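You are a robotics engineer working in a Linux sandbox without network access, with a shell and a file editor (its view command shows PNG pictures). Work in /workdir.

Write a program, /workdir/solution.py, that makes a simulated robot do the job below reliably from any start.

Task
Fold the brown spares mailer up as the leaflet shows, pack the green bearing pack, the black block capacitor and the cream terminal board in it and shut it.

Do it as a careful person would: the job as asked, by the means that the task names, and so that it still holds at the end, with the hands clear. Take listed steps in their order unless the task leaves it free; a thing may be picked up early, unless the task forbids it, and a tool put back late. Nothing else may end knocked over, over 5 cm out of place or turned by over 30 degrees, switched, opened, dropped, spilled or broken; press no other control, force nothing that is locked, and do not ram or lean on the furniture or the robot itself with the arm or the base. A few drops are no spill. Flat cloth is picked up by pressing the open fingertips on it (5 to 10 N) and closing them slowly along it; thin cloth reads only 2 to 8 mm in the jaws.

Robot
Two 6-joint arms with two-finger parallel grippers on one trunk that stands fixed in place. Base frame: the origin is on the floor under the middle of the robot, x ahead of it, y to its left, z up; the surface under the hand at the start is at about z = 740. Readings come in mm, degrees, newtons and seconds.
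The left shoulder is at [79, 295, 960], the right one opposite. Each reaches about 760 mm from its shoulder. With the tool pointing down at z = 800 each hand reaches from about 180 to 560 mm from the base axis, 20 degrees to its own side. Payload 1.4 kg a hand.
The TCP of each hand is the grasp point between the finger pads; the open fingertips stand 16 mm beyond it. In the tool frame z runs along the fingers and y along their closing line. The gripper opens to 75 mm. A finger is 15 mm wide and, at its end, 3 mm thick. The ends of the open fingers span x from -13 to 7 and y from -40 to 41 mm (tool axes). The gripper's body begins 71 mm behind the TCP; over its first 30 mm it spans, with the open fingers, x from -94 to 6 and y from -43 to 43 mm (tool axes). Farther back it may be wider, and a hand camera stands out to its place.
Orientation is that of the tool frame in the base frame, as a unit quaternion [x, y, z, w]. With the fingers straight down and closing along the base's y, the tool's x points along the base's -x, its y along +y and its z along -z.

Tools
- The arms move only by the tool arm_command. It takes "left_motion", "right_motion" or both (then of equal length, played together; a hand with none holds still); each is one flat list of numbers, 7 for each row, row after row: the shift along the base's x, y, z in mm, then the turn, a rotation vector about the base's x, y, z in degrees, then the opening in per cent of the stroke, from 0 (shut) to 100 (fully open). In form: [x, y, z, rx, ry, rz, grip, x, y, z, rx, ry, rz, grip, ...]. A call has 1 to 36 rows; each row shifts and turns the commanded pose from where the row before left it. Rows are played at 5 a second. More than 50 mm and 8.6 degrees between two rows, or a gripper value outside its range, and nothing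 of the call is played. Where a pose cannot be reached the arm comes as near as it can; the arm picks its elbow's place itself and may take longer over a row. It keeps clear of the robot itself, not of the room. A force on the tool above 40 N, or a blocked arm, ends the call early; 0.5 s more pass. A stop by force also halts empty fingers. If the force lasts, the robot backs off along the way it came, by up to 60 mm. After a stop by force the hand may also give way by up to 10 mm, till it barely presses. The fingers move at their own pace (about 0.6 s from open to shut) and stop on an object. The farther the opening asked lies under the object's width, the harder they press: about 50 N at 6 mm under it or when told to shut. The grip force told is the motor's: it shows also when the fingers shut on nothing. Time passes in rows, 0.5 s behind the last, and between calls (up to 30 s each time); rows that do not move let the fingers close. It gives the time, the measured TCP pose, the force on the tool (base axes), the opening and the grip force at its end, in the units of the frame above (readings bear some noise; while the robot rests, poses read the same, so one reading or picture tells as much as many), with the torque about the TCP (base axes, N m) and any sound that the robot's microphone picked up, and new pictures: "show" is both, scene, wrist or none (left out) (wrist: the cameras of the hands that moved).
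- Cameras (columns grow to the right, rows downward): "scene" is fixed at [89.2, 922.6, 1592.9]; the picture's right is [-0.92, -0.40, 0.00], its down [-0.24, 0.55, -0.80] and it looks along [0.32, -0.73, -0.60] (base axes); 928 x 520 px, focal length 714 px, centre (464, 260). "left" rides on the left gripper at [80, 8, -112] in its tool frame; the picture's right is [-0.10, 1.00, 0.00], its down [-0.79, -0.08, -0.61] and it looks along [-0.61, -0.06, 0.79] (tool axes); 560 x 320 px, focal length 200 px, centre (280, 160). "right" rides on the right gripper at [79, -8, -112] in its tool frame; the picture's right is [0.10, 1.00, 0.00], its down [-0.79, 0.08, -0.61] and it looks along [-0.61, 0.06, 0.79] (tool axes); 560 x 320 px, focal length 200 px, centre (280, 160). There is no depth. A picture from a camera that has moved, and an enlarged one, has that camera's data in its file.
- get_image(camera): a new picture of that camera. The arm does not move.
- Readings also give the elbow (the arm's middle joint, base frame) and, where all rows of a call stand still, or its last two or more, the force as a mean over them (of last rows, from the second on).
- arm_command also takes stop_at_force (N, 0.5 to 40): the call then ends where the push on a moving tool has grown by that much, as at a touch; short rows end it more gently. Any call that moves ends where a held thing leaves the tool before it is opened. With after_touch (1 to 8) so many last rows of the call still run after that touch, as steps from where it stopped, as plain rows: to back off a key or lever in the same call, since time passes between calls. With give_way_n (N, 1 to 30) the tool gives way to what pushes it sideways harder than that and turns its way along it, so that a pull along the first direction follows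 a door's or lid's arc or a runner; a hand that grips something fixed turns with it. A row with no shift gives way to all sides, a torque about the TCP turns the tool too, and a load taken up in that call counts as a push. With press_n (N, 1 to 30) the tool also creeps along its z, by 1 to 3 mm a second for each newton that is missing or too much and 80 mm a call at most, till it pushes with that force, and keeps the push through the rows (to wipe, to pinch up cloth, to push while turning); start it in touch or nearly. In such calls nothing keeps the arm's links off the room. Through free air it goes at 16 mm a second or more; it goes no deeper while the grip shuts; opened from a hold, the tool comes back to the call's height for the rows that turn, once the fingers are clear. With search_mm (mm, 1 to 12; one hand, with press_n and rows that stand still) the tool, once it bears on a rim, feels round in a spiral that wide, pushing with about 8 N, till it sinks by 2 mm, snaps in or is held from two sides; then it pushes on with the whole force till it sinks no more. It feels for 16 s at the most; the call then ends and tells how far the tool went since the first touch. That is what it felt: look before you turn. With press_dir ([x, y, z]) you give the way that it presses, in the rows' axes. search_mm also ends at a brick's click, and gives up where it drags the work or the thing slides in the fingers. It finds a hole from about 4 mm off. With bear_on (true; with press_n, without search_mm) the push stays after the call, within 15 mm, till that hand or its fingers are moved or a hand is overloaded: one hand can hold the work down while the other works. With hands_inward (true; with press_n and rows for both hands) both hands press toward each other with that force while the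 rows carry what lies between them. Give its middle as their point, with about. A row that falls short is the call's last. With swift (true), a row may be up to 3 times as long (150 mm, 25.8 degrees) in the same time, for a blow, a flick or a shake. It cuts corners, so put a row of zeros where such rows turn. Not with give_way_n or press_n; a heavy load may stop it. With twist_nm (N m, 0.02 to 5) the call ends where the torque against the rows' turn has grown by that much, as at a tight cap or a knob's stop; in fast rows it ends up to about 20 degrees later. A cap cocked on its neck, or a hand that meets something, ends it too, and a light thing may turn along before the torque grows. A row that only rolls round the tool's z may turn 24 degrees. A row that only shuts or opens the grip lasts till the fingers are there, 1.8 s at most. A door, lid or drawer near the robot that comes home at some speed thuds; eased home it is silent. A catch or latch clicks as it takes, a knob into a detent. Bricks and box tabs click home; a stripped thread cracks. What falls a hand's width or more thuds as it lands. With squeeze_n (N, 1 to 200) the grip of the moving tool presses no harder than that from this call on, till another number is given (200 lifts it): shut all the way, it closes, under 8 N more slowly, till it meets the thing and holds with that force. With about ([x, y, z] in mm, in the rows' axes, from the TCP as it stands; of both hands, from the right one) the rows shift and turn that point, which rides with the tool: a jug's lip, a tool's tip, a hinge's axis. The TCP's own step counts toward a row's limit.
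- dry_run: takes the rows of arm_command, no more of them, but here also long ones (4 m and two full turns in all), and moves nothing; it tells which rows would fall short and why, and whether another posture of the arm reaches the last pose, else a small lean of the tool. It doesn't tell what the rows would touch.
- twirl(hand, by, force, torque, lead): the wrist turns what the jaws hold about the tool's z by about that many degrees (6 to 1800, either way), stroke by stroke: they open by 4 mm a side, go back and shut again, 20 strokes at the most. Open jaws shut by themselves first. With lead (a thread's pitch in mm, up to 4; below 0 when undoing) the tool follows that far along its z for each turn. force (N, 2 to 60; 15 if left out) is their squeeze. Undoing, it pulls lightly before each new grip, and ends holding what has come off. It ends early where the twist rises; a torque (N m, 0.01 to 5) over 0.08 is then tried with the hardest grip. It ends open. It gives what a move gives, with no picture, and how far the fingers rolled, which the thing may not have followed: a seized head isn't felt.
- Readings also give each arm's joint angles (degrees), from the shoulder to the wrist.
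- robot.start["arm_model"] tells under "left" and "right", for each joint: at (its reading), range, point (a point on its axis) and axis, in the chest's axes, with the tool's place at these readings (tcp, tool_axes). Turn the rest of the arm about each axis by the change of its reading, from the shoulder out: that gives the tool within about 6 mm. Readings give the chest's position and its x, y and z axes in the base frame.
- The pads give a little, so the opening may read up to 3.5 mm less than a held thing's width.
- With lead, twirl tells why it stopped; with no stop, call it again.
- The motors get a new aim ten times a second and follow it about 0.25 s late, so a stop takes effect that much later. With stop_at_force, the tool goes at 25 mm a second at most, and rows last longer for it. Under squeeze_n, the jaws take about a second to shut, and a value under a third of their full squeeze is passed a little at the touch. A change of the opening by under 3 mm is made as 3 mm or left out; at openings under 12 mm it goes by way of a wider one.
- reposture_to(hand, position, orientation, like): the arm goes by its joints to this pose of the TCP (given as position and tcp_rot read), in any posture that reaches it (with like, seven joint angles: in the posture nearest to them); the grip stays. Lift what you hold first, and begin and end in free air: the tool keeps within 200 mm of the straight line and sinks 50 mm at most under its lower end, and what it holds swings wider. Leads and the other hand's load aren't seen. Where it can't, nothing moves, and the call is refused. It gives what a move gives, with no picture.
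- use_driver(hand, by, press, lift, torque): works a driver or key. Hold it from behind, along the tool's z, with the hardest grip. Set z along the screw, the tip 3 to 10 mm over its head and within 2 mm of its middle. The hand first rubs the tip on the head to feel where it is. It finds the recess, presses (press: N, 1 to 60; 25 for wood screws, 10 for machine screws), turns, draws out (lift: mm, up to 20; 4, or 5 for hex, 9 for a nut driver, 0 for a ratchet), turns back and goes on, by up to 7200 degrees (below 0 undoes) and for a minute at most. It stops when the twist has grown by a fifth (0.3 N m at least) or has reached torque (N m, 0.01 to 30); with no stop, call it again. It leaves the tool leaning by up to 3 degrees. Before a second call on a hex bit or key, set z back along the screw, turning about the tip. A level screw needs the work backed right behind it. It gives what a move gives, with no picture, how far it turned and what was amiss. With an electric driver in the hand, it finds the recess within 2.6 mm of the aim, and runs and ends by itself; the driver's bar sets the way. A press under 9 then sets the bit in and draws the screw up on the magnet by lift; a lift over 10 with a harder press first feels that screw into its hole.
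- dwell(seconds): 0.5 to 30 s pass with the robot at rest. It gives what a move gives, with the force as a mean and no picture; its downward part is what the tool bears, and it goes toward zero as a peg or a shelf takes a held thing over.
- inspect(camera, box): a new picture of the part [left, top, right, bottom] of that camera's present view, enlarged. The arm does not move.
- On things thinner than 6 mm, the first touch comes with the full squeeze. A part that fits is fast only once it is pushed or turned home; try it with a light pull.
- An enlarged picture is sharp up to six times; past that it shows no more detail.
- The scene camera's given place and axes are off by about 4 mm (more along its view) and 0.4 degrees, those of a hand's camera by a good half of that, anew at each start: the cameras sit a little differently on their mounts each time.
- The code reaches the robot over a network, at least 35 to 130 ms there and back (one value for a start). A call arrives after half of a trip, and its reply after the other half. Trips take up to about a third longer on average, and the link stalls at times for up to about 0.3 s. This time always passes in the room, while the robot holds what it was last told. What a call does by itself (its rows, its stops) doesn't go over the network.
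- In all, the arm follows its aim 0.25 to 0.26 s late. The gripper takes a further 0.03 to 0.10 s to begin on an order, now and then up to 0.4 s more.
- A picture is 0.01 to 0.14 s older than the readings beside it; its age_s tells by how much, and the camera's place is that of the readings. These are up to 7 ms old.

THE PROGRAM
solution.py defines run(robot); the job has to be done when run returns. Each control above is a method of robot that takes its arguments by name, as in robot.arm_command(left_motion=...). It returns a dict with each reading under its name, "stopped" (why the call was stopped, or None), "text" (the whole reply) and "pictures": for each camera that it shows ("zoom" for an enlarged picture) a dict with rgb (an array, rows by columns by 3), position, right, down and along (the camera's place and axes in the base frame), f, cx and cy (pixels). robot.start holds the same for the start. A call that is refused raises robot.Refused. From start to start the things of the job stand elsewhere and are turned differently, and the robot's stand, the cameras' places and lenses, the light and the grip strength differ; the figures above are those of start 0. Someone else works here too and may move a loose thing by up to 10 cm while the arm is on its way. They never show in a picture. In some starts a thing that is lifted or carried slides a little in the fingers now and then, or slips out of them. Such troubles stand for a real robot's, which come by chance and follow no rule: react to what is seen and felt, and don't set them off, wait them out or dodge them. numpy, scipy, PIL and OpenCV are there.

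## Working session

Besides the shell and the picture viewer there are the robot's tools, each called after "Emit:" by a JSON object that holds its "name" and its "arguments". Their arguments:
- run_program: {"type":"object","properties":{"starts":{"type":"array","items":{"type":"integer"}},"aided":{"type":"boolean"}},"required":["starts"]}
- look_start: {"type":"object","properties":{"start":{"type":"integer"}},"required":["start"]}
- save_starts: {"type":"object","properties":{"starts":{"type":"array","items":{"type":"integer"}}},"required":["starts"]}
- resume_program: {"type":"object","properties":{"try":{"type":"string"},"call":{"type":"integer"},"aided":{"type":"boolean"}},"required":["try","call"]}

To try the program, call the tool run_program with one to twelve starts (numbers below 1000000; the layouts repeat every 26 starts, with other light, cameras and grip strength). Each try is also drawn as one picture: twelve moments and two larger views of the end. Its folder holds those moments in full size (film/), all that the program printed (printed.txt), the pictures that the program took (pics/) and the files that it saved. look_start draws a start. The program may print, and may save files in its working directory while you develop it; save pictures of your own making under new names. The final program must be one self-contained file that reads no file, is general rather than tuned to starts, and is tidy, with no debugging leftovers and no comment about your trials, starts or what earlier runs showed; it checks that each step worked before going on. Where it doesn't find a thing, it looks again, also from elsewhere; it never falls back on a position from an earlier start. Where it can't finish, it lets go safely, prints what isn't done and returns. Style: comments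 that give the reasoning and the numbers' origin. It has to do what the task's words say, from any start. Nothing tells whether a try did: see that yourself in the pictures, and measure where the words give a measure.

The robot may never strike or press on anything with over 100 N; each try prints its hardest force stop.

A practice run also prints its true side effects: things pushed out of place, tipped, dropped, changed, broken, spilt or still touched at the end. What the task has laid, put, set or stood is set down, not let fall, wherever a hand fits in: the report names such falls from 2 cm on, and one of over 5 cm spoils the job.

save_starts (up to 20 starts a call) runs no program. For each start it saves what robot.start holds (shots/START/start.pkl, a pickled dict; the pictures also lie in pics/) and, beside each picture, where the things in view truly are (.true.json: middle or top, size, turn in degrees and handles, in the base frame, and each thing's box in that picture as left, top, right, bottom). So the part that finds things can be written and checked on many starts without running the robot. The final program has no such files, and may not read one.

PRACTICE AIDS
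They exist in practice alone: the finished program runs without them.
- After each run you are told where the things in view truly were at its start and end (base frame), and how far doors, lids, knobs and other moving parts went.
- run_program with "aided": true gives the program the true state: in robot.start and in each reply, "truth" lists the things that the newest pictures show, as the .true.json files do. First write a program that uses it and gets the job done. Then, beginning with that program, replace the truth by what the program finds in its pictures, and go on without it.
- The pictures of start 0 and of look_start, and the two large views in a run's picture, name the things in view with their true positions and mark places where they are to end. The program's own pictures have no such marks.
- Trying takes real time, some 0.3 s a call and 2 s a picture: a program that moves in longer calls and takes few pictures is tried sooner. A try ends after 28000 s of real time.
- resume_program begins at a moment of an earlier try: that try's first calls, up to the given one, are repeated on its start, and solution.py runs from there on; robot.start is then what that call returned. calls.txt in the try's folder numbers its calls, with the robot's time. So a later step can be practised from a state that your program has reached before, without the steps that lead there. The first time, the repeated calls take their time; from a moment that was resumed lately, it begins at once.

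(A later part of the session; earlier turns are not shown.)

```bash
cd /workdir; ls; wc -l src/*.py; cat b.sh; cat t/a.py; cat src/a_base.py src/b_arm.py
```

```text
__pycache__
b.sh
exp
m.py
mk.sh
mock
pics
runs
shots
solution.py
src
start0
t
tmp
zm.py
    79 src/a_base.py
   327 src/b_arm.py
   121 src/c_mailer.py
   396 src/d_sight.py
   104 src/dev.py
   191 src/f_watch.py
   204 src/g_parts.py
   124 src/h_place.py
   479 src/m_job.py
  2025 total
#!/bin/bash
# b.sh main.py : build a development solution.py
cd /workdir; cat src/[a-z]_*.py src/dev.py $1 > solution.py
Job.look=truth_look
def run(robot):
    job=Job(Counted(robot))
    guarded(job,['set_out',lambda:save(job,'placed'),'walls','sides','pack',lambda:save(job,'packed'),'flaps',lambda:job.shut_lid(job.right)])
"""Fold the spares mailer as its leaflet shows, pack the three parts and shut it.

Units are mm, degrees and newtons. The mailer's own frame has its origin on the table under the
middle of the base panel, x to the right, y toward the lid and z up.
"""
import copy
import re

import cv2
import numpy as np
from scipy.optimize import least_squares, lsq_linear
from scipy.spatial.transform import Rotation

X, Y, Z = np.eye(3)
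TABLE = 740.0
CARD = 3.0

# Hues as (log red/green, log green/blue), less the table's, which takes out a camera's colour cast,
# and how far pixels of that hue scatter about it.
BARE = (0.02, 0), (0.22, 0.11)
BROWN = (0.51, 0.17), (0.2, 0.17)
GREEN = (-0.3, 0.3), (0.4, 0.2)
PALE_GREEN = (0, 0.14), (0.22, 0.1)
GREY = (0.32, -0.08), (0.2, 0.11)
CREAM = (0.35, 0.05), (0.16, 0.1)
BRASS = (0.55, 0.65), (0.25, 0.45)


class Stuck(Exception):
    """A step can't be completed."""


def unit(v):
    return np.asarray(v, float) / np.linalg.norm(v)


def cos(angle):
    return np.cos(np.radians(angle))


def sin(angle):
    return np.sin(np.radians(angle))


def wrap(angle, period=360):
    return (angle + period / 2) % period - period / 2


def heading(angle):
    """A way in the table's plane as a complex number, as places in that plane often are here."""
    return np.exp(1j * np.radians(angle))


def turn(axis, angle):
    """Matrix of a turn about a unit axis."""
    x, y, z = axis
    cross = np.array([[0, -z, y], [z, 0, -x], [-y, x, 0]])
    return np.eye(3) + sin(angle) * cross + (1 - cos(angle)) * cross @ cross


def rotvec(matrix):
    return Rotation.from_matrix(matrix).as_rotvec(degrees=True)


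def spin(vector):
    return Rotation.from_rotvec(vector, degrees=True).as_matrix()


def attitude(along, camera):
    """Tool axes with the fingers pointing `along` and the camera's side (the fingers' straight
    edge, tool x) as near to `camera` as that allows."""
    z = unit(along)
    y = unit(np.cross(z, camera))
    return np.column_stack([np.cross(y, z), y, z])


def camera_axes(picture):
    given = np.column_stack([picture["right"], picture["down"], picture["along"]])
    return Rotation.from_matrix(given).as_matrix()

# ------------------------------------------------------------------------------------- the arms

JOINTS = [0, 1, 3, 4, 5, 6]     # the readings list a seventh joint, which is fixed
TIP = np.array([0, 0, 16.0])    # the fingertips' middle, from the TCP
OPEN = 75.0
# Each joint is a spring toward its aim, in N m per radian, and lags by its friction, in degrees
# when it moves down or up its range. Both were identified from aims against readings.
STIFFNESS = np.array([80, 80, 80, 10, 10, 10.0])
FRICTION = np.array([[-0.45, -1.65, -0.75, -1.1, -0.8, -0.8], [0.45, 1.15, 0.85, 0.8, 0.8, 0.8]])
# What the motors' readings don't show, identified with the hand cameras: a link trails its motor by
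# the gear's play, and sags by so many degrees for each 100 mm of lever that the hand's weight has.
PLAY = np.array([0.15, 0.05, 0.04, 0.09, 0.08, 0.07])
SAG = np.array([0, 0.12, 0.13, 0.39, 0.70, 0.27])
HAND_MIDDLE = np.array([-35, 0, -95.0])
# A finger's outline in the tool's axes, from its tip: its back edge (its straight edge is at x = 5),
# its thickness and z. Measured on pictures, like the gripper's body and the camera's cube.
FINGER = [(-8, 2.5, 0), (-33, 7, -31), (-61, 18, -59), (-95, 23, -69), (-95, 23, -80)]
BODY = np.array([(x, y, z) for x in (-97, 4) for y in (-43, 43) for z in (-117, -87)])
CAMERA = np.array([(x, y, z) for x in (70, 96) for y in (-20, 20) for z in (-147, -121)])
WRIST = np.array([(x, y, z) for x in (-75, -15) for y in (-30, 30) for z in range(-260, -116, 24)])
STAND = (180, 880)      # the front and the top of the plate that carries the arms, with 10 mm to spare


def fingers(gap, margin=0):
    return [np.array([(x, side * y, z + margin) for back, thick, z in FINGER for x in (back - margin, 5 + margin)
                      for y in (gap / 2 - margin, gap / 2 + thick + margin)]) for side in (-1, 1)]


class OutOfReach(Stuck):
    pass


class Stopped(Stuck):
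    pass


def lowest(axes):
    """How far the lowest corner of the shut fingertips lies below their middle."""
    return -min(axes[2] @ [x, y, 0] for x in (-8, 5) for y in (-2.5, 2.5))


class Arm:
    """One arm: its kinematics, its calibration and the rows that it has yet to play.

    All poses are those of the fingertips' middle. The joints are soft, so a pose is turned into
    joint angles, the lag of friction and the give under a wanted push are added to these, and the
    pose that this gives is what the robot is told.
    """

    def __init__(self, start, name):
        self.name = name
        self.side = 1 if name == "right" else -1
        model = start["arm_model"][name]
        chest = np.array([0, 0, round(start["chest position"][2], -1)])
        self.at = np.array(model["at"])[JOINTS]
        self.low, self.high = np.array(model["range"])[JOINTS].T + [[1], [-1]]
        self.points = np.array(model["point"])[JOINTS] + chest
        self.axes = np.array([unit(model["axis"][j]) for j in JOINTS])
        self.tcp = np.array(model["tcp"]) + chest
        self.tool = Rotation.from_matrix(np.array(model["tool_axes"]).T).as_matrix()
        self.offset = np.zeros(6)       # true joint angles less their readings
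        self.shift = np.zeros(3)        # true place of the arm's foot less the model's
        self.tilt = np.zeros(2)         # true turn of the foot about x and y
        self.mount = np.zeros(6)        # true place and turn of the camera, in its own axes
        self.friction = FRICTION.copy()
        self.gap, self.heading = OPEN, np.zeros(6)
        self.read(start)
        self.restart()
        (p, axes, _), picture = self.chain(self.told, TIP), start["pictures"][name]
        self.lens = axes.T @ (picture["position"] - p), axes.T @ camera_axes(picture)

    def restart(self):
        """Take the measured posture as the commanded one."""
        self.aim, self.sent, self.wanted = self.told, self.told, self.q
        self.heading = np.zeros(6)
        self.push = np.zeros(6)
        self.rows = []

    def read(self, reply):
        """Joint angles are told to 0.1 degree; the TCP's position (0.1 mm) sharpens them."""
        q = np.array(reply[self.name + "_joint angles"])[JOINTS]
        p, _, jacobian = self.chain(q)
        system = np.vstack([np.eye(6) / 0.04, np.radians(jacobian[:3]) / 0.1])
        miss = np.r_[np.zeros(6), (reply[self.name + "_position"] - p) / 0.1]
        self.told = q + np.linalg.lstsq(system, miss, rcond=None)[0]
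        self.q = self.told - PLAY * self.heading
        self.opening = reply[self.name + "_finger_gap"]

    def chain(self, q, point=np.zeros(3)):
        """Position, axes and Jacobian of a point of the tool in the robot's own model."""
        axes, origin = np.eye(3), np.zeros(3)
        pivots, lines = [], []
        for pivot, axis, angle in zip(self.points, self.axes, q - self.at):
            pivots.append(axes @ pivot + origin)
            lines.append(axes @ axis)
            axes = axes @ turn(axis, angle)
            origin = pivots[-1] - axes @ pivot
        p = axes @ (self.tcp + self.tool @ point) + origin
        lines = np.array(lines)
        return p, axes @ self.tool, np.vstack([np.cross(lines, p - pivots).T, lines.T])

    def true_chain(self, q):
        """The fingertips' position, axes and Jacobian with all the arm's errors allowed for."""
        lever = -self.chain(q, HAND_MIDDLE)[2][2]
        p, axes, jacobian = self.chain(q + self.offset + SAG * lever / 100, TIP)
        foot, tilt = self.points[0], turn(X, self.tilt[0]) @ turn(Y, self.tilt[1])
        return foot + self.shift + tilt @ (p - foot), tilt @ axes, jacobian

    def pose(self, q=None):
        """Where the fingertips truly are in this posture (the present one if none)."""
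        return self.true_chain(self.q if q is None else q)[:2]

    def camera(self, q=None):
        """The true place and axes of this hand's camera."""
        (p, axes), (place, lens) = self.pose(q), self.lens
        return p + axes @ (place + lens @ self.mount[:3]), axes @ lens @ spin(self.mount[3:])

    def hand(self):
        """The fingers and the gripper's body as they stand now, each by its corners."""
        p, axes = self.pose()
        return [p + solid @ axes.T for solid in (*fingers(self.opening, 1.5), BODY, WRIST)]

    def solve(self, p, axes, q=None, spare=2, lax=12):
        """The posture in which the fingertips truly have this pose, or None. Every joint keeps some
        degrees to spare for friction and pushing; to that end the hand may lean by `lax` degrees."""
        if q is None:
            out = p - self.points[0]
            q = np.array([np.degrees(np.arctan2(out[1], out[0])), 30, 90, 45, 90, 0.0])
        low, high, weight = self.low + spare, self.high - spare, np.repeat([1, 25], 3)
        low[2] = 26 + spare     # the elbow is straight at 14 degrees, and can't be steered near there
        for count in range(30):
            here, now, jacobian = self.true_chain(q)
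            miss = np.r_[p - here, np.radians(rotvec(axes @ now.T))]
            system = np.vstack([jacobian * weight[:, None], (1 + count / 2) * np.eye(6)]) * np.pi / 180
            bounds = np.clip([low - q, high - q], [[-25], [-24]], [[24], [25]])
            step = lsq_linear(system, np.r_[weight * miss, np.zeros(6)], bounds, "bvls").x
            if np.abs(step).max() < 0.02:
                break
            q = q + step
        self.worst = max(getattr(self, 'worst', 0), np.degrees(np.linalg.norm(miss[3:])) * (lax > 1))
        return q if np.linalg.norm(miss[:3]) < 1 and np.degrees(np.linalg.norm(miss[3:])) < lax else None

    def reaches(self, p, axes, spare=4):
        """Whether the hand takes just this pose with ease, and is clear of the robot's stand in it."""
        hand = p + np.vstack([BODY, CAMERA, WRIST]) @ axes.T
        if (hand[:, [0, 2]] < STAND).all(1).any():
            return False
        return self.solve(p, axes, spare=spare, lax=0.5) is not None

    def give(self, q, push):
        """How far the aim must lead the joints for a force and moment (N mm) at the fingertips."""
        jacobian = self.chain(q + self.offset, TIP)[2]
        return np.degrees(jacobian.T @ push / 1000 / STIFFNESS)

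    def digs(self, p, axes, way):
        """How much the arm's give lowers fingertips that are dragged this way along the table, for
        each mm that the same force would press them down. Near 1 they jam."""
        q = self.solve(p, axes)
        down = self.chain(q + self.offset, TIP)[2][2]
        return (down @ self.give(q, np.r_[way, 0, 0, 0])) / (down @ self.give(q, np.r_[Z, 0, 0, 0]))

    def step(self, q, push):
        """Queue one posture; a joint that moves is led by its friction."""
        change = q - self.wanted
        moves = np.abs(change) > np.where(np.sign(change) == self.heading, 0, 0.15)
        self.heading = np.where(moves, np.sign(change), self.heading)
        self.wanted = np.where(moves, q, self.wanted)
        lag = np.where(self.heading > 0, self.friction[1], self.friction[0]) * (self.heading != 0)
        self.push = push
        self.command(self.wanted + lag + self.give(q, push))

    def split(self, first, last, gap):
        """The rows from one aim to the next, within a row's limits of 50 mm and 8.6 degrees."""
        (p0, axes0, _), (p1, axes1, _) = self.chain(first), self.chain(last)
        size = max(np.linalg.norm(p1 - p0) / 46, np.linalg.norm(rotvec(axes1 @ axes0.T)) / 8)
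        return [(between, gap) for between in np.linspace(first, last, int(size) + 2)[1:]]

    def command(self, aim):
        aim = np.clip(aim, self.low, self.high)
        self.rows += self.split(self.aim, aim, self.gap)
        self.aim = aim

    def motion(self, count):
        """The next rows in the robot's form: shifts and turns from the last commanded pose."""
        flat = []
        for aim, gap in self.wait(count - len(self.rows)).rows[:count]:
            (p0, axes0, _), (p1, axes1, _) = self.chain(self.sent), self.chain(aim)
            flat += [*(p1 - p0), *rotvec(axes1 @ axes0.T), np.clip(gap / OPEN, 0, 1) * 100]
            self.sent = aim
        return [float(v) for v in flat]

    def resume(self):
        """Lead from the measured posture back to the queued rows."""
        self.sent = self.told
        self.rows[:1] = self.split(self.told, *(self.rows or [(self.aim, self.gap)])[0])

    def to(self, p=None, axes=None, gap=None, push=(0, 0, 0), speed=120, by=0):
        """Queue a straight move to a pose (or `by` a shift), ending with that push."""
        p0, axes0 = self.pose(self.wanted)
        p = (p0 if p is None else p) + by
        twist = np.zeros(3) if axes is None else rotvec(axes @ axes0.T)
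        push0, push = self.push, np.r_[push, 0, 0, 0][:6]
        self.gap = self.gap if gap is None else gap
        count = 1 + int(max(np.linalg.norm(p - p0) * 5 / speed, np.linalg.norm(twist) / 7,
                            np.linalg.norm((push - push0)[:3]) / 4))
        for part in np.arange(1, count + 1) / count:
            q = self.solve(p0 + (p - p0) * part, spin(twist * part) @ axes0, self.wanted)
            if q is None:
                raise OutOfReach(f"the {self.name} hand can't reach {np.round(p)}")
            self.step(q, push0 + (push - push0) * part)
        return self

    def swing(self, p, axes, gap=None):
        """Queue a move by the joints, for free air: it never runs into a joint's limit."""
        goal = self.solve(p, axes)
        if goal is None:
            raise OutOfReach(f"the {self.name} hand can't reach {np.round(p)}")
        return self.posture(goal, gap)

    def posture(self, goal, gap=None):
        """Queue a move to these joint angles that doesn't dip on its way."""
        self.gap = self.gap if gap is None else gap
        (p0, axes0), (p, axes) = self.pose(self.wanted), self.pose(np.array(goal))
        count = 1 + int(max(np.linalg.norm(p - p0) / 40, np.linalg.norm(rotvec(axes @ axes0.T)) / 7,
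                            np.abs(goal - self.wanted).max() / 9))
        for q, height in zip(np.linspace(self.wanted, goal, count + 1)[1:],
                             np.linspace(p0[2], p[2], count + 1)[1:]):
            here, now = self.pose(q)
            raised = self.solve(np.r_[here[:2], height], now, q) if here[2] < height - 3 else None
            self.step(q if raised is None else raised, np.zeros(6))
        return self

    def back(self, distance, gap=None):
        """Queue a move back along the fingers."""
        return self.to(by=-distance * self.pose(self.wanted)[1][:, 2], gap=gap)

    def wait(self, rows=1, gap=None):
        self.gap = self.gap if gap is None else gap
        self.rows += [(self.aim, self.gap)] * rows
        return self

    def miss(self):
        return self.pose(self.wanted)[0] - self.pose()[0]

    def learn_friction(self):
        """At the end of a move in free air a joint's lag is its friction."""
        for joint in np.flatnonzero(self.heading):
            way = self.heading[joint]
            lag = way * np.clip(way * (self.aim[joint] - self.q[joint]), 0.1, 2.8)
            self.friction[int(way > 0), joint] += 0.3 * (lag - self.friction[int(way > 0), joint])

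    def correct(self):
        """Queue a nudge against what the fingertips miss. The shoulder and elbow stick most, so
        the lighter joints take the larger share; each one that moves is led by its friction."""
        give = self.give(self.wanted, self.push)
        lag = self.aim - self.q - give
        jacobian = np.radians(self.chain(self.q + self.offset, TIP)[2][:3])
        share = np.array([1, 0.25, 0.5, 1, 1, 0.3])
        shared = jacobian * share
        step = 0.5 * (self.wanted - self.q)
        step += share * np.linalg.solve(shared.T @ shared + 0.05 * np.eye(6),
                                        shared.T @ (self.miss() - jacobian @ step))
        moves = np.abs(step) * np.linalg.norm(jacobian, axis=0) > 0.35
        lead = np.where(step > 0, self.friction[1], self.friction[0])
        loaded = (np.sign(step) == np.sign(lag)) & (np.abs(lag) > 0.8 * np.abs(lead))
        self.heading = np.where(moves, np.sign(step), self.heading)
        self.command(np.where(moves, self.q + step + np.where(loaded, lag, 0.85 * lead) + give,
                              self.aim))


class Rig:
    """Both arms, and the calls that play their queued rows."""

    def __init__(self, robot):
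        self.robot = robot
        self.left, self.right = Arm(robot.start, "left"), Arm(robot.start, "right")
        self.arms = (self.left, self.right)
        self.reply = robot.start
        self.clicks = 0

    def other(self, arm):
        return self.left if arm is self.right else self.right

    def take(self, reply):
        self.reply = reply
        self.clicks += sum(line.count("click") for line in reply["text"].splitlines() if "heard" in line)
        for arm in self.arms:
            arm.read(reply)
        return reply

    def meet(self):
        """Let the arm with fewer queued rows wait for the other."""
        count = max(len(arm.rows) for arm in self.arms)
        for arm in self.arms:
            arm.wait(count - len(arm.rows))

    def play(self, **options):
        """Play the queued rows of both arms together, 36 to a call.

        Card that slides between the open jaws counts as a held thing lost. Such a stop drops
        the commanded poses of both arms, so they are taken up again and the rest is played.
        """
        while busy := [arm for arm in self.arms if arm.rows]:
            count = min(36, max(len(arm.rows) for arm in busy))
            motions = {arm.name + "_motion": arm.motion(count) for arm in busy}
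            stop = self.take(self.robot.arm_command(**motions, **options))["stopped"]
            if stop and "left the tool" not in stop:
                for arm in self.arms:
                    arm.restart()
                raise Stopped(stop)
            row = re.search(r"row (\d+)", stop or "")
            for arm in self.arms:
                del arm.rows[:int(row[1]) - 1 if row else count]
                if stop:
                    arm.resume()

    def settle(self, arm, within=1.5, tries=3):
        """Play the rows and bring this hand, which is in free air, to where it is wanted."""
        self.play()
        arm.learn_friction()
        for _ in range(tries):
            if np.linalg.norm(arm.miss()) < within:
                break
            arm.correct()
            self.play()
```

```bash
cd /workdir; cat src/m_job.py
```

```text
# ---------------------------------------------------------------------------------------- folding


class Job(Placer):
    def prise(self, arm, crease, out, width, least=0, top=34, squeeze=13, force=20):
        """Start a flap that lies flat on the table, so that a fingertip fits under it.

        The open jaws straddle it: one fingertip bears on the card behind the crease, the other
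        stands on the table at the flap's rim. They close gently, and a quick roll about the first
        carries the rim up by friction. At 34 degrees the crease keeps some 15.
        """
        f = self.box.frame(arm)
        behind = OPEN - width - 7
        pivot = f.at(*crease, CARD) - behind * f.way(*out)
        out, ahead = f.way(*out), f.way(out[1], out[0], 0)

        def across(roll):
            return out * cos(roll) + Z * sin(roll)

        def pose(roll, gap, lean):
            axes = attitude(across(roll - 90) * cos(lean) + ahead * sin(lean), -ahead)
            return pivot + 5 * sin(lean) * Z + across(roll) * gap / 2, axes

        def bearing(roll, gap):
            """20 N down, borne by the inner fingertip."""
            return np.r_[-force * Z, np.cross(across(roll) * gap / 2, force * Z)]

        lean = next((lean for lean in range(least, 41, 5)
                     if arm.reaches(*pose(top, 65, lean)) and arm.reaches(*pose(-3, OPEN, lean))), 40)
        print('lean', lean)
        p, axes = pose(-3, OPEN, lean)
        arm.swing(p + 50 * Z - 20 * ahead, axes, OPEN).to(p + 8 * Z, speed=80)
        self.settle(arm)
        arm.to(p, speed=30).to(push=-4 * Z).to(push=bearing(-3, 0.4 * OPEN))
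        self.play()
        arm.to(gap=61, push=bearing(-3, 0.7 * OPEN)).wait(3)
        self.play(squeeze_n=squeeze)
        print('gap', arm.opening, 'miss', arm.miss())
        for roll in np.linspace(0, top, 7)[1:]:
            gap = np.sqrt(width ** 2 - (behind * sin(roll)) ** 2) + behind * cos(roll)
            arm.to(*pose(roll, gap, lean), gap=45, push=bearing(roll, gap))
        arm.wait(1)
        self.probe(arm, 'rolled')
        print('gap', arm.opening)
        arm.wait(2, OPEN).to().to(by=5 * out + 15 * Z).to(p + 60 * Z - 20 * ahead, axes)
        self.play(squeeze_n=200)

    def press(self, arm, p, axes, force=14):
        """Queue the shut fingertips down on the card at p, to hold it."""
        p = p + lowest(axes) * Z
        arm.swing(p + 75 * Z, axes, 0).to(p + 6 * Z).to(p, speed=30).to(push=-force * Z)

    def hold(self, holder, x, y, along, camera):
        f = self.box.frame(holder)
        self.press(holder, f.at(x, y, CARD), f.aim(along, camera))

    def release(self, arm):
        """Queue both hands away from the mailer, the holding one last."""
        holder = self.other(arm)
        self.lift(arm, 130)
        self.meet()
        self.rest(arm)
        holder.to().to(by=90 * unit(Z - holder.pose(holder.wanted)[1][:, 2]))
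        self.rest(holder)

    def slip_under(self, arm, entry, inside, axes, hover=3, drag=1.5):
        """Slide the shut fingertips under a prised flap, from `entry` on the table to `inside`.

        A tilted finger that is pushed along the table digs in, so it feels the table first and
        then keeps 3 to 5 mm above it.
        """
        level = lowest(axes) * Z
        arm.swing(entry + level + 55 * Z, axes, 0).to(entry + level + 7 * Z)
        self.settle(arm, 2.5)
        arm.to(entry + level - Z, speed=40).to(push=-4 * Z)
        self.play()
        felt = arm.pose()[0][2] + 0.7 - TABLE      # 4 N bend the arm by 0.7 mm unseen
        print('felt', felt - level[2])
        if felt > level[2] - 5:                    # else the entry lies beyond the table's edge
            level = felt * Z
        arm.to(entry + level + hover * Z)
        self.settle(arm, 1.2)
        print('hover miss', arm.miss())
        arm.to(inside + level + (hover + np.linalg.norm(inside - entry) / 20) * Z, speed=50, push=drag * unit(inside - entry))
        self.probe(arm, 'under')
        print('under miss', arm.miss())

    def crease_back(self, arm, top=140, hold=8):
        f = self.box.frame(arm)

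        def pose(angle, radius, x, rise, bearing, off=6):
            p = f.at(x, WALL + radius * cos(angle) + off * sin(angle),
                     CARD / 2 + radius * sin(angle) - off * cos(angle))
            return p, f.aim((-cos(rise) * cos(bearing), cos(rise) * sin(bearing), -sin(rise)), -Y)

        self.slip_under(arm, f.at(137, 160, 0), f.at(92, 156, 0), pose(0, 0, 0, 35, 26)[1])
        for stop in ((14, 99, 92, 31, 24), (28, 98, 92, 27, 18), (42, 97, 92, 24, 12), (56, 96, 92, 22, 6), (70, 95, 92, 22, 0)):
            arm.to(*pose(*stop), push=2 * f.way(0, -sin(stop[0]), cos(stop[0])))
        arm.to(*pose(45, 92, 96, 24, 5)).to(*pose(28, 86, 100, 25, 8)).to(*pose(14, 78, 100, 27, 10))
        arm.to(*pose(15, 76, 62, 27, 10))
        for stop in ((30, 74, 62, 25, 6), (48, 73, 64, 23, 0), (66, 72, 66, 22, -5), (84, 70, 66, 22, -8), (88, 42, 66, 22, -8)):
            arm.to(*pose(*stop), push=2 * f.way(0, -sin(stop[0]), cos(stop[0])))
        for angle in np.linspace(100, top, 6):
            arm.to(*pose(angle, 44, 66, 26, 0), push=angle / 30 * f.way(0, -sin(angle), cos(angle)))
        self.insist(arm, hold)
        for angle in np.linspace(top, 68, 5)[1:]:
            arm.to(*pose(angle, 40, 66, 22, 0))
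        arm.to(by=f.way(85, 0, 15))

    def crease_front(self, arm, top=148, hold=9, x=40):
        f = self.box.frame(arm)

        def axes(angle):
            return f.aim((-np.interp(angle, [30, 100], [0.2, 0.7]), np.interp(angle, [20, 75], [0.52, 0.85]), -1), X)

        def arc(angle, radius=44, off=5):
            return f.at(x, -WALL - radius * cos(angle) - off * sin(angle),
                        CARD / 2 + radius * sin(angle) - off * cos(angle))

        self.slip_under(arm, f.at(x, -121, 0), f.at(x, -112, 0), axes(0), 1.5, 0)
        for angle, y, z in ((20, -111.5, 9), (32, -107.5, 20), (45, -99, 31), (60, -86, 41), (75, -73, 47), (90, -61, 49)):
            push = (2.2 + angle / 35) * f.way(0, sin(angle), cos(angle)) + max(0, 1.5 - angle / 50) * f.way(0, cos(angle), -sin(angle))
            arm.to(f.at(x, y, z), axes(angle), push=push, speed=60)
        for angle in np.linspace(102, top, 5):
            arm.to(arc(angle, 46), axes(angle), push=5 * f.way(0, sin(angle), cos(angle)))
        self.insist(arm, hold)
        for angle in np.linspace(top, 70, 5)[1:]:
            arm.to(arc(angle))

    def insist(self, arm, seconds):
        """Push harder till the fingertips are where they are wanted, and stay: a crease that is
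        held takes more set."""
        self.play()
        for _ in range(3):
            way = unit(arm.push[:3])
            short = arm.miss() @ way
            print('short', short, 'push', arm.push[:3])
            if short < 2.5:
                break
            arm.to(push=arm.push[:3] + way * min(3, 0.3 * short))
            self.play()
        self.probe(arm, 'flat')
        self.take(self.robot.dwell(seconds=seconds))

    def walls(self):
        self.prise(self.right, (45, -WALL), -Y, 57.8, squeeze=13, force=18)
        self.look({"front wall": 15})
        self.prise(self.right, (WING, 174), X, 48.8, top=30, squeeze=12, force=15)
        self.look({"right lid wing": 15}); save(self, 'prised')
        self.back_wall(); save(self, 'back')
        if self.box.centre[0] < HOME - 8:
            self.tow(self.left)
        self.front_wall(); save(self, 'walls')

    def back_wall(self):
        self.hold(self.left, 10, -3, (-0.15, 0.85, -1), X)
        self.crease_back(self.right)
        self.release(self.right)
        self.look({"back wall": 82, "lid": 0, "right lid wing": 15})

    def tow(self, arm):
        """Draw the mailer away from the robot by the foot of its back wall."""
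        f = self.box.frame(arm)
        axes = f.aim((-0.15, 0.85, -1), X)
        start = f.at(0, 25, CARD + 6) + lowest(axes) * Z
        arm.swing(start + f.way(0, -25, 70), axes, 0).to(start)
        self.settle(arm, 2)
        arm.to(f.at(0, 50, CARD + 6) + lowest(axes) * Z, speed=50)
        arm.to(by=(HOME + 3 - self.box.centre[0]) * X, push=X, speed=50).wait(1)
        arm.to(by=f.way(0, -15, 8)).to(by=f.way(0, -35, 75))
        self.look()

    def front_wall(self):
        self.hold(self.left, 25, 16, (-0.7, 0.16, -1), X)
        self.crease_front(self.right)
        self.release(self.right)
        self.look({"front wall": 86})

    def hold_inside(self, holder):
        self.hold(holder, 28, -8, (-0.3, 0.55, -1), -Y)

    def lean_lid_back(self, arm):
        f = self.box.frame(arm)
        upright, leaning = f.aim((-0.2, 0.03, -1), -Y), f.aim((-0.3, 0.55, -1), -Y)
        self.hold(arm, 20, 0, (-0.3, 0.55, -1), -Y)
        arm.to(axes=upright, push=np.r_[f.way(0, 3, -14), np.cross(f.way(0, 82, 85), f.way(0, 3.3, -3.3))]).wait(8)
        self.probe(arm, 'leaned', ['scene'])
        arm.to(axes=leaning, push=-14 * Z)

    def fold_ear(self, arm, end, top=155, hold=5):
        f = self.box.frame(arm)
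        bearing = 16 if end > 0 else 5
        axes = f.aim((-cos(20) * cos(bearing), cos(20) * sin(bearing), -sin(20)), -Y)

        def arc(angle, radius=38, off=8):
            return f.at(EAR + radius * cos(angle) + off * sin(angle),
                        end * (WALL - radius * sin(angle) + off * cos(angle)), 20)

        start = arc(-36, 44)
        arm.swing(start + f.way(45, 0, 35), axes, 0).to(start + f.way(35, 0, 0))
        self.settle(arm, 3)
        arm.to(start)
        for angle in np.linspace(0, top, 9):
            arm.to(arc(angle), push=angle / 200 * f.way(-sin(angle), -end * cos(angle), 0))
        self.insist(arm, hold)
        for angle in (130, 105, 80):
            arm.to(arc(angle))
        arm.to(by=f.way(60, 0, 10))

    def ears(self, arm):
        self.fold_ear(arm, 1)
        self.fold_ear(arm, -1)
        self.lift(arm, 70)

    def prop(self, arm, end):
        f = self.box.frame(arm)
        axes = f.aim((-2.2, 0.1, -1), -Y) if end > 0 else f.aim((-1, 0.5, -1), X - Y)
        arm.swing(f.at(165, 0, 85), axes, 0).to(f.at(165, end * 95, 60)).to(f.at(62, end * 90, 42))
        self.settle(arm, 3)
        arm.to(f.at(62, end * 63 - 1, 42), push=f.way(0, -1.2 * end, 0), speed=60).wait(2)

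    def unprop(self, arm, end):
        f = self.box.frame(arm)
        arm.to(f.at(66, end * 85, 42)).to(f.at(165, end * 95, 70))

    def side_tools(self, arm, y=-14, radius=38):
        f = self.box.frame(arm)

        def ray(angle):
            return f.way(cos(angle), 0, sin(angle))

        def tilted(tilt):
            lean = np.interp(tilt, [35, 55], [32, 22])
            return f.aim((-sin(tilt) * cos(lean), sin(lean), -cos(tilt) * cos(lean)), -Y)

        def contact(outer, inner):
            """Where the fingertip's face bears on the inner wall. While the wall is flatter than the finger, its rim rides on the finger."""
            way = outer + inner
            steep, rest = max(way, 42), INNER_END - INNER - radius
            return (f.at(OUTER, y, CARD / 2) + (TOP - OUTER) * ray(outer) + (INNER - TOP) * ray(outer + np.interp(inner, [0, 50, 120, 150], [0, 16, 75, 92]))
                    + (radius + rest) * ray(way) - rest * ray(steep) + 3.5 * ray(steep - 90))

        def jaws(p, tilt, gap, force, couple=0, shut=None):
            axes = tilted(tilt)
            middle = p + gap / 2 * ray(-tilt)
            moment = np.cross(p - middle, force) + couple * np.cross(ray(0), ray(90))
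            arm.to(middle, axes, gap if shut is None else shut, speed=70, push=np.r_[force, moment])

        def straddle(p, tilt, x, force, **more):
            """The outer finger touches the plane x: with its tip, or with its face on the wall's top corner."""
            span = f.axes.T @ (f.at(x, y, 60) - p)
            jaws(p, tilt, span[0] / cos(tilt) if tilt > 0 else span[0] * cos(tilt) - span[2] * sin(tilt), force, **more)

        return f, y, ray, tilted, contact, jaws, straddle

    def raise_side(self, arm, first):
        f, y, ray, tilted, contact, jaws, straddle = self.side_tools(arm)
        self.slip_under(arm, f.at(220, y, 0), f.at(195, y, 0), tilted(55), 1.5)
        for outer, inner, gap in ((10, 20, 0), (20, 22, 0), (30, 24, 20), (40, 26, 45), (52, 28, 68), (66, 30, 70), (78, 34, 70)):
            jaws(contact(outer, inner), 56, gap, (1 + outer / 100) * ray(outer + inner / 2 + 90))
        for outer, inner, x, z, inward, down in ((90, 36, 108, 34, 2.4, 1.5), (91, 52, 102, 32, 2, 2.5), (91, 70, 97, 31, 1.1, 3.3), (90, 86, 94, 30, 0.5, 3.8)):
            p = contact(outer, inner)
            span = p - f.at(x, y, z)
            gap = np.linalg.norm(span)
            jaws(p, np.degrees(np.arcsin(span[2] / gap)), gap, inward * ray(180) - down * Z)
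        self.meet()
        holder = self.other(arm)
        holder.to().back(95)
        if first:
            self.prop(holder, 1)
        else:
            self.rest(holder)
        self.probe(arm, 'propped')

    def close_side(self, arm, first):
        f, y, ray, tilted, contact, jaws, straddle = self.side_tools(arm)
        for inner, tilt, x in ((102, 22, 93), (118, 10, 92), (132, 0, 91), (145, -7, 91), (157, -12, 90.5)):
            straddle(contact(89, inner), tilt, x, -4.5 * Z)
        self.probe(arm, 'rolled', [arm.name])
        for x, z, tilt in ((69, 24, -10), (74, 26, -6), (80, 28, 0)):
            straddle(f.at(x, y, z), tilt, 90, -4 * Z, shut=0)
        arm.wait(3)
        self.play(squeeze_n=22)
        print('opening', arm.opening)
        self.probe(arm, 'pinched', [arm.name])
        clicks = 0
        for z, tilt in ((26.5, -7), (25, -14), (23, -21)):
            straddle(f.at(80, y, z), tilt, 90, -9 * Z, shut=0, couple=400)
            self.play()
            clicks += self.reply['text'].count('click')
            print('opening', arm.opening, 'clicks', clicks)
            self.probe(arm, f'down {tilt}', [arm.name])
            if clicks >= 2:
                break
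        here = arm.pose()[0]
        arm.to(here, tilted(0), push=-2 * Z)
        if first:
            self.unprop(self.other(arm), 1)
        self.probe(arm, 'unpropped', [arm.name])
        arm.wait(2, 50).to().back(70)
        self.play(squeeze_n=200)

    def prise_side(self, arm, least=20, top=36):
        self.prise(arm, (INNER, -10), X, INNER_END - INNER, least, top, squeeze=14, force=16)

    def ready_side(self, arm):
        side = SIDES[arm.side]
        self.hold_inside(self.other(arm))
        self.ears(arm)
        self.prise_side(arm)
        if arm is self.left:
            self.prop(arm, -1)
            self.unprop(arm, -1)
        self.release(arm)
        self.look({side + "front ear": 86, side + "back ear": 86, side + "inner wall": 13})

    def sides(self):
        self.ready_side(self.right); save(self, 'ears1')
        self.ready_side(self.left); save(self, 'ears2')
        self.hold_inside(self.right)
        self.side(self.left); save(self, 's1')
        self.lean_lid_back(self.left)
        self.side(self.right, False); save(self, 's2')

    def side(self, arm, first=True):
        side = SIDES[arm.side]
        self.raise_side(arm, first)
        self.close_side(arm, first)
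        self.lift(arm, 130)
        self.look({side + "outer wall": 90, side + "wall top": 85, side + "inner wall": 95})

    # ---- the lid

    def lid_tools(self, arm):
        f = self.box.frame(arm)

        def ray(angle):
            """Along a panel of the lid that is turned so far from upright toward the front."""
            return f.way(0, -sin(angle), cos(angle))

        def on_lid(x, height, lid):
            return f.at(x, WALL + 1, LID - WALL + CARD / 2) + height * ray(lid)

        return f, ray, on_lid

    def clasp(self, holder):
        f = self.box.frame(holder)
        p, axes = f.at(85, -28, 46), f.aim((0, sin(40), -cos(40)), -Y)
        holder.swing(p + 65 * Z, axes, 36).to(p + 25 * Z)
        self.settle(holder, 2)
        holder.to(p, speed=60).wait(3, 6).to(push=-7 * Z)

    def unclasp(self, holder):
        holder.to().wait(2, 36).to(by=65 * Z)

    def pinch_wing(self, arm, top):
        f, ray, on_lid = self.lid_tools(arm)
        lid, wing = self.box.angles['lid'], self.box.angles[SIDES[arm.side] + 'lid wing']
        up, front = ray(lid), ray(lid + 90)
        axes = attitude(f.way(-cos(15), 0, 0) - up * sin(15) - front * sin(10), -up)
        across = axes[:, 1] * np.sign(axes[:, 1] @ front)

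        def jaws(x, ahead, gap, push=(0, 0, 0), speed=80):
            """`ahead` is how far the front finger's pad is in front of the lid."""
            arm.to(on_lid(x, 56, lid) + ahead * front - gap / 2 * across, axes, gap, push, speed)

        def behind(angle):
            ahead = 37 * sin(angle) - 3 * cos(angle) + np.interp(angle, [0, 20, 60, 100], [0, 10, 8, 0])
            return (WING + 37 * cos(angle) + 2 * sin(angle), ahead,
                    max(30, ahead + np.interp(angle, [70, 120], [20, 8])))

        x, ahead, gap = (113, -16, 30) if wing < 40 else behind(wing - 25)
        arm.swing(on_lid(155, 70, lid) + (ahead - 10) * front - gap / 2 * across, axes, gap)
        jaws(x, ahead, gap)
        self.settle(arm, 3)
        for angle in range(0 if wing < 40 else 80, 121, 20):
            jaws(*behind(angle), min(2.8, max(0, angle - wing) / 10) * (f.way(-sin(angle), 0, 0) + max(0, cos(angle)) * front))
        ahead = 48.8 * sin(top) - 5
        jaws(42, 30, 39, f.way(-2, 0, 0))
        jaws(26, 27, 37, f.way(-2, 0, 0))
        jaws(26, ahead, ahead + 11)
        arm.wait(2)
        self.probe(arm, 'wing pinched', [arm.name])
        print('opening', arm.opening)
        self.take(self.robot.dwell(seconds=6))
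        jaws(27, 40, 54)
        jaws(36, 58, OPEN)
        jaws(130, 68, OPEN, speed=150)

    def fold_wing(self, arm):
        holder, wing = self.other(arm), SIDES[arm.side] + "lid wing"
        top = 156
        for _ in range(3):
            self.clasp(holder)
            self.pinch_wing(arm, top)
            self.meet()
            self.unclasp(holder)
            self.lift(arm, 160)
            self.look({wing: 93})
            short = 93 - self.box.angles[wing]
            if short < 3:
                break
            top = min(170, top + short / 0.57)

    def crease_tuck(self, arm):
        f, ray, on_lid = self.lid_tools(arm)
        lid = self.box.angles['lid']

        def pose(lid, pitch, gap, depth=8):
            axes = attitude(-ray(pitch) * cos(20) - f.way(sin(20), 0, 0), f.way(1, 0, 0))
            return on_lid(15, TUCK - LID, lid) + depth * ray(pitch) + (gap - CARD) / 2 * ray(pitch - 90), axes

        arm.swing(*pose(lid, lid + 38, 60, 75), 60).to(*pose(lid, lid + 38, 60, 25))
        self.settle(arm, 2.5)
        arm.to(*pose(lid, lid + 38, 60), speed=60)
        self.probe(arm, 'straddled', [arm.name, 'scene'])
        for gap in (45, 33, 22, 12, 3):
            arm.to(*pose(lid, lid + 38, gap), gap)
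        arm.wait(2, 0)
        self.probe(arm, 'tuck pinched', [arm.name, 'scene'])
        for part in np.linspace(0, 1, 6)[1:]:
            arm.to(*pose(lid + part * (-14 - lid), lid + 38 + part * (40 - lid), CARD), push=np.r_[-4 * Z, 170 * np.cross(ray(0), ray(90))])
        self.probe(arm, 'tuck folded', [arm.name, 'scene'])
        self.take(self.robot.dwell(seconds=6))
        arm.to(*pose(-12, 60, CARD), push=-4 * Z).to(*pose(-9, 46, CARD), push=-3 * Z).to().wait(2, 30).back(70)
        self.look({'tuck': 53})

    def flaps(self):
        self.fold_wing(self.right)
        self.fold_wing(self.left); save(self, 'wings')
        self.crease_tuck(self.left); save(self, 'flaps')

    def shut_lid(self, arm):
        f, ray, on_lid = self.lid_tools(arm)
        lid0, tuck0 = self.box.angles['lid'], self.box.angles['tuck']
        lead = np.zeros(3)

        def on_tuck(lid, tuck, radius=43, clear=0):
            return (on_lid(8, TUCK - LID, lid) + radius * ray(lid + tuck)
                    + (CARD / 2 + clear) * ray(lid + tuck - 90))

        def on_back(lid):
            return on_lid(8, TUCK - LID - 43, lid) + CARD / 2 * ray(lid - 90)

        def pose(front, pitch, gap=50):
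            """The hand whose front fingertip's inner edge is at this point."""
            axes = attitude(ray(180 + pitch) * cos(22) - f.way(sin(22), 0, 0), f.way(1, 0, 0))
            return front + gap / 2 * ray(pitch - 90) - 5 * axes[:, 0], axes, gap

        def follow(p, axes, gap, push, tries):
            for _ in range(tries):
                arm.to(p + lead, axes, gap, push, speed=50)
                self.play()
                miss = f.way(*(f.axes.T @ (p - arm.pose()[0]) * [0, 1, 1]))
                print('        miss', f.axes.T @ miss, 'lead', f.axes.T @ lead)
                lead[:] = np.clip(lead + 0.7 * miss, -14, 14)
                if np.linalg.norm(miss) < 2:
                    break

        arm.swing(*pose(on_tuck(lid0, tuck0, 40, 32), 22)).to(*pose(on_tuck(lid0, tuck0, 40, 10), 22))
        self.settle(arm, 2)
        for lid, tuck, pitch, normal, along in ((lid0, tuck0, 22, 0, 0), (lid0 + 12, tuck0 + 2, 20, 0.7, 0), (lid0 + 22, tuck0 + 9, 18, 1.5, 0),
                                 (lid0 + 29, tuck0 + 21, 16, 2.4, 0), (25, 89, 14, 3.1, 0.3), (28, 101, 10, 3.6, 0.9), (31, 113, 4, 3.9, 1.5)):
            front = on_tuck(lid, tuck, *((40, 1.5) if tuck < 80 else (43, 0)))
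            follow(*pose(front, pitch), normal * ray(lid + tuck + 90) + along * ray(lid + tuck), 3 if tuck > 110 else 1)
            if tuck > 110: self.probe(arm, f'{lid:.0f} {tuck:.0f}', [arm.name])
        for lid in (36, 45, 53, 60, 65):
            follow(*pose(on_tuck(lid, 113), lid - 33.5), -2.6 * Z + 0.8 * ray(-90), 2)
            if lid in (65, 82): self.probe(arm, f'{lid:.0f}', [arm.name])
        for lid, pitch, gap in ((70, 24, 52), (75, 14, 62), (82, 4, 72), (91, 0, 72)):
            p, axes, gap = pose(on_back(lid) - gap * ray(pitch - 90), pitch, gap)
            arm.to(p + lead, axes, gap, push=np.r_[-5 * Z, np.cross(gap / 2 * ray(pitch - 90), -5 * Z)], speed=40)
            if lid in (65, 82): self.probe(arm, f'{lid:.0f}', [arm.name])
        arm.to(push=-9 * Z)
        self.probe(arm, 'shut', [arm.name, 'scene'])
        self.take(self.robot.dwell(seconds=8))
        arm.to().to(by=60 * Z, speed=60)
        self.look({'lid': 90, 'tuck': 90})
```

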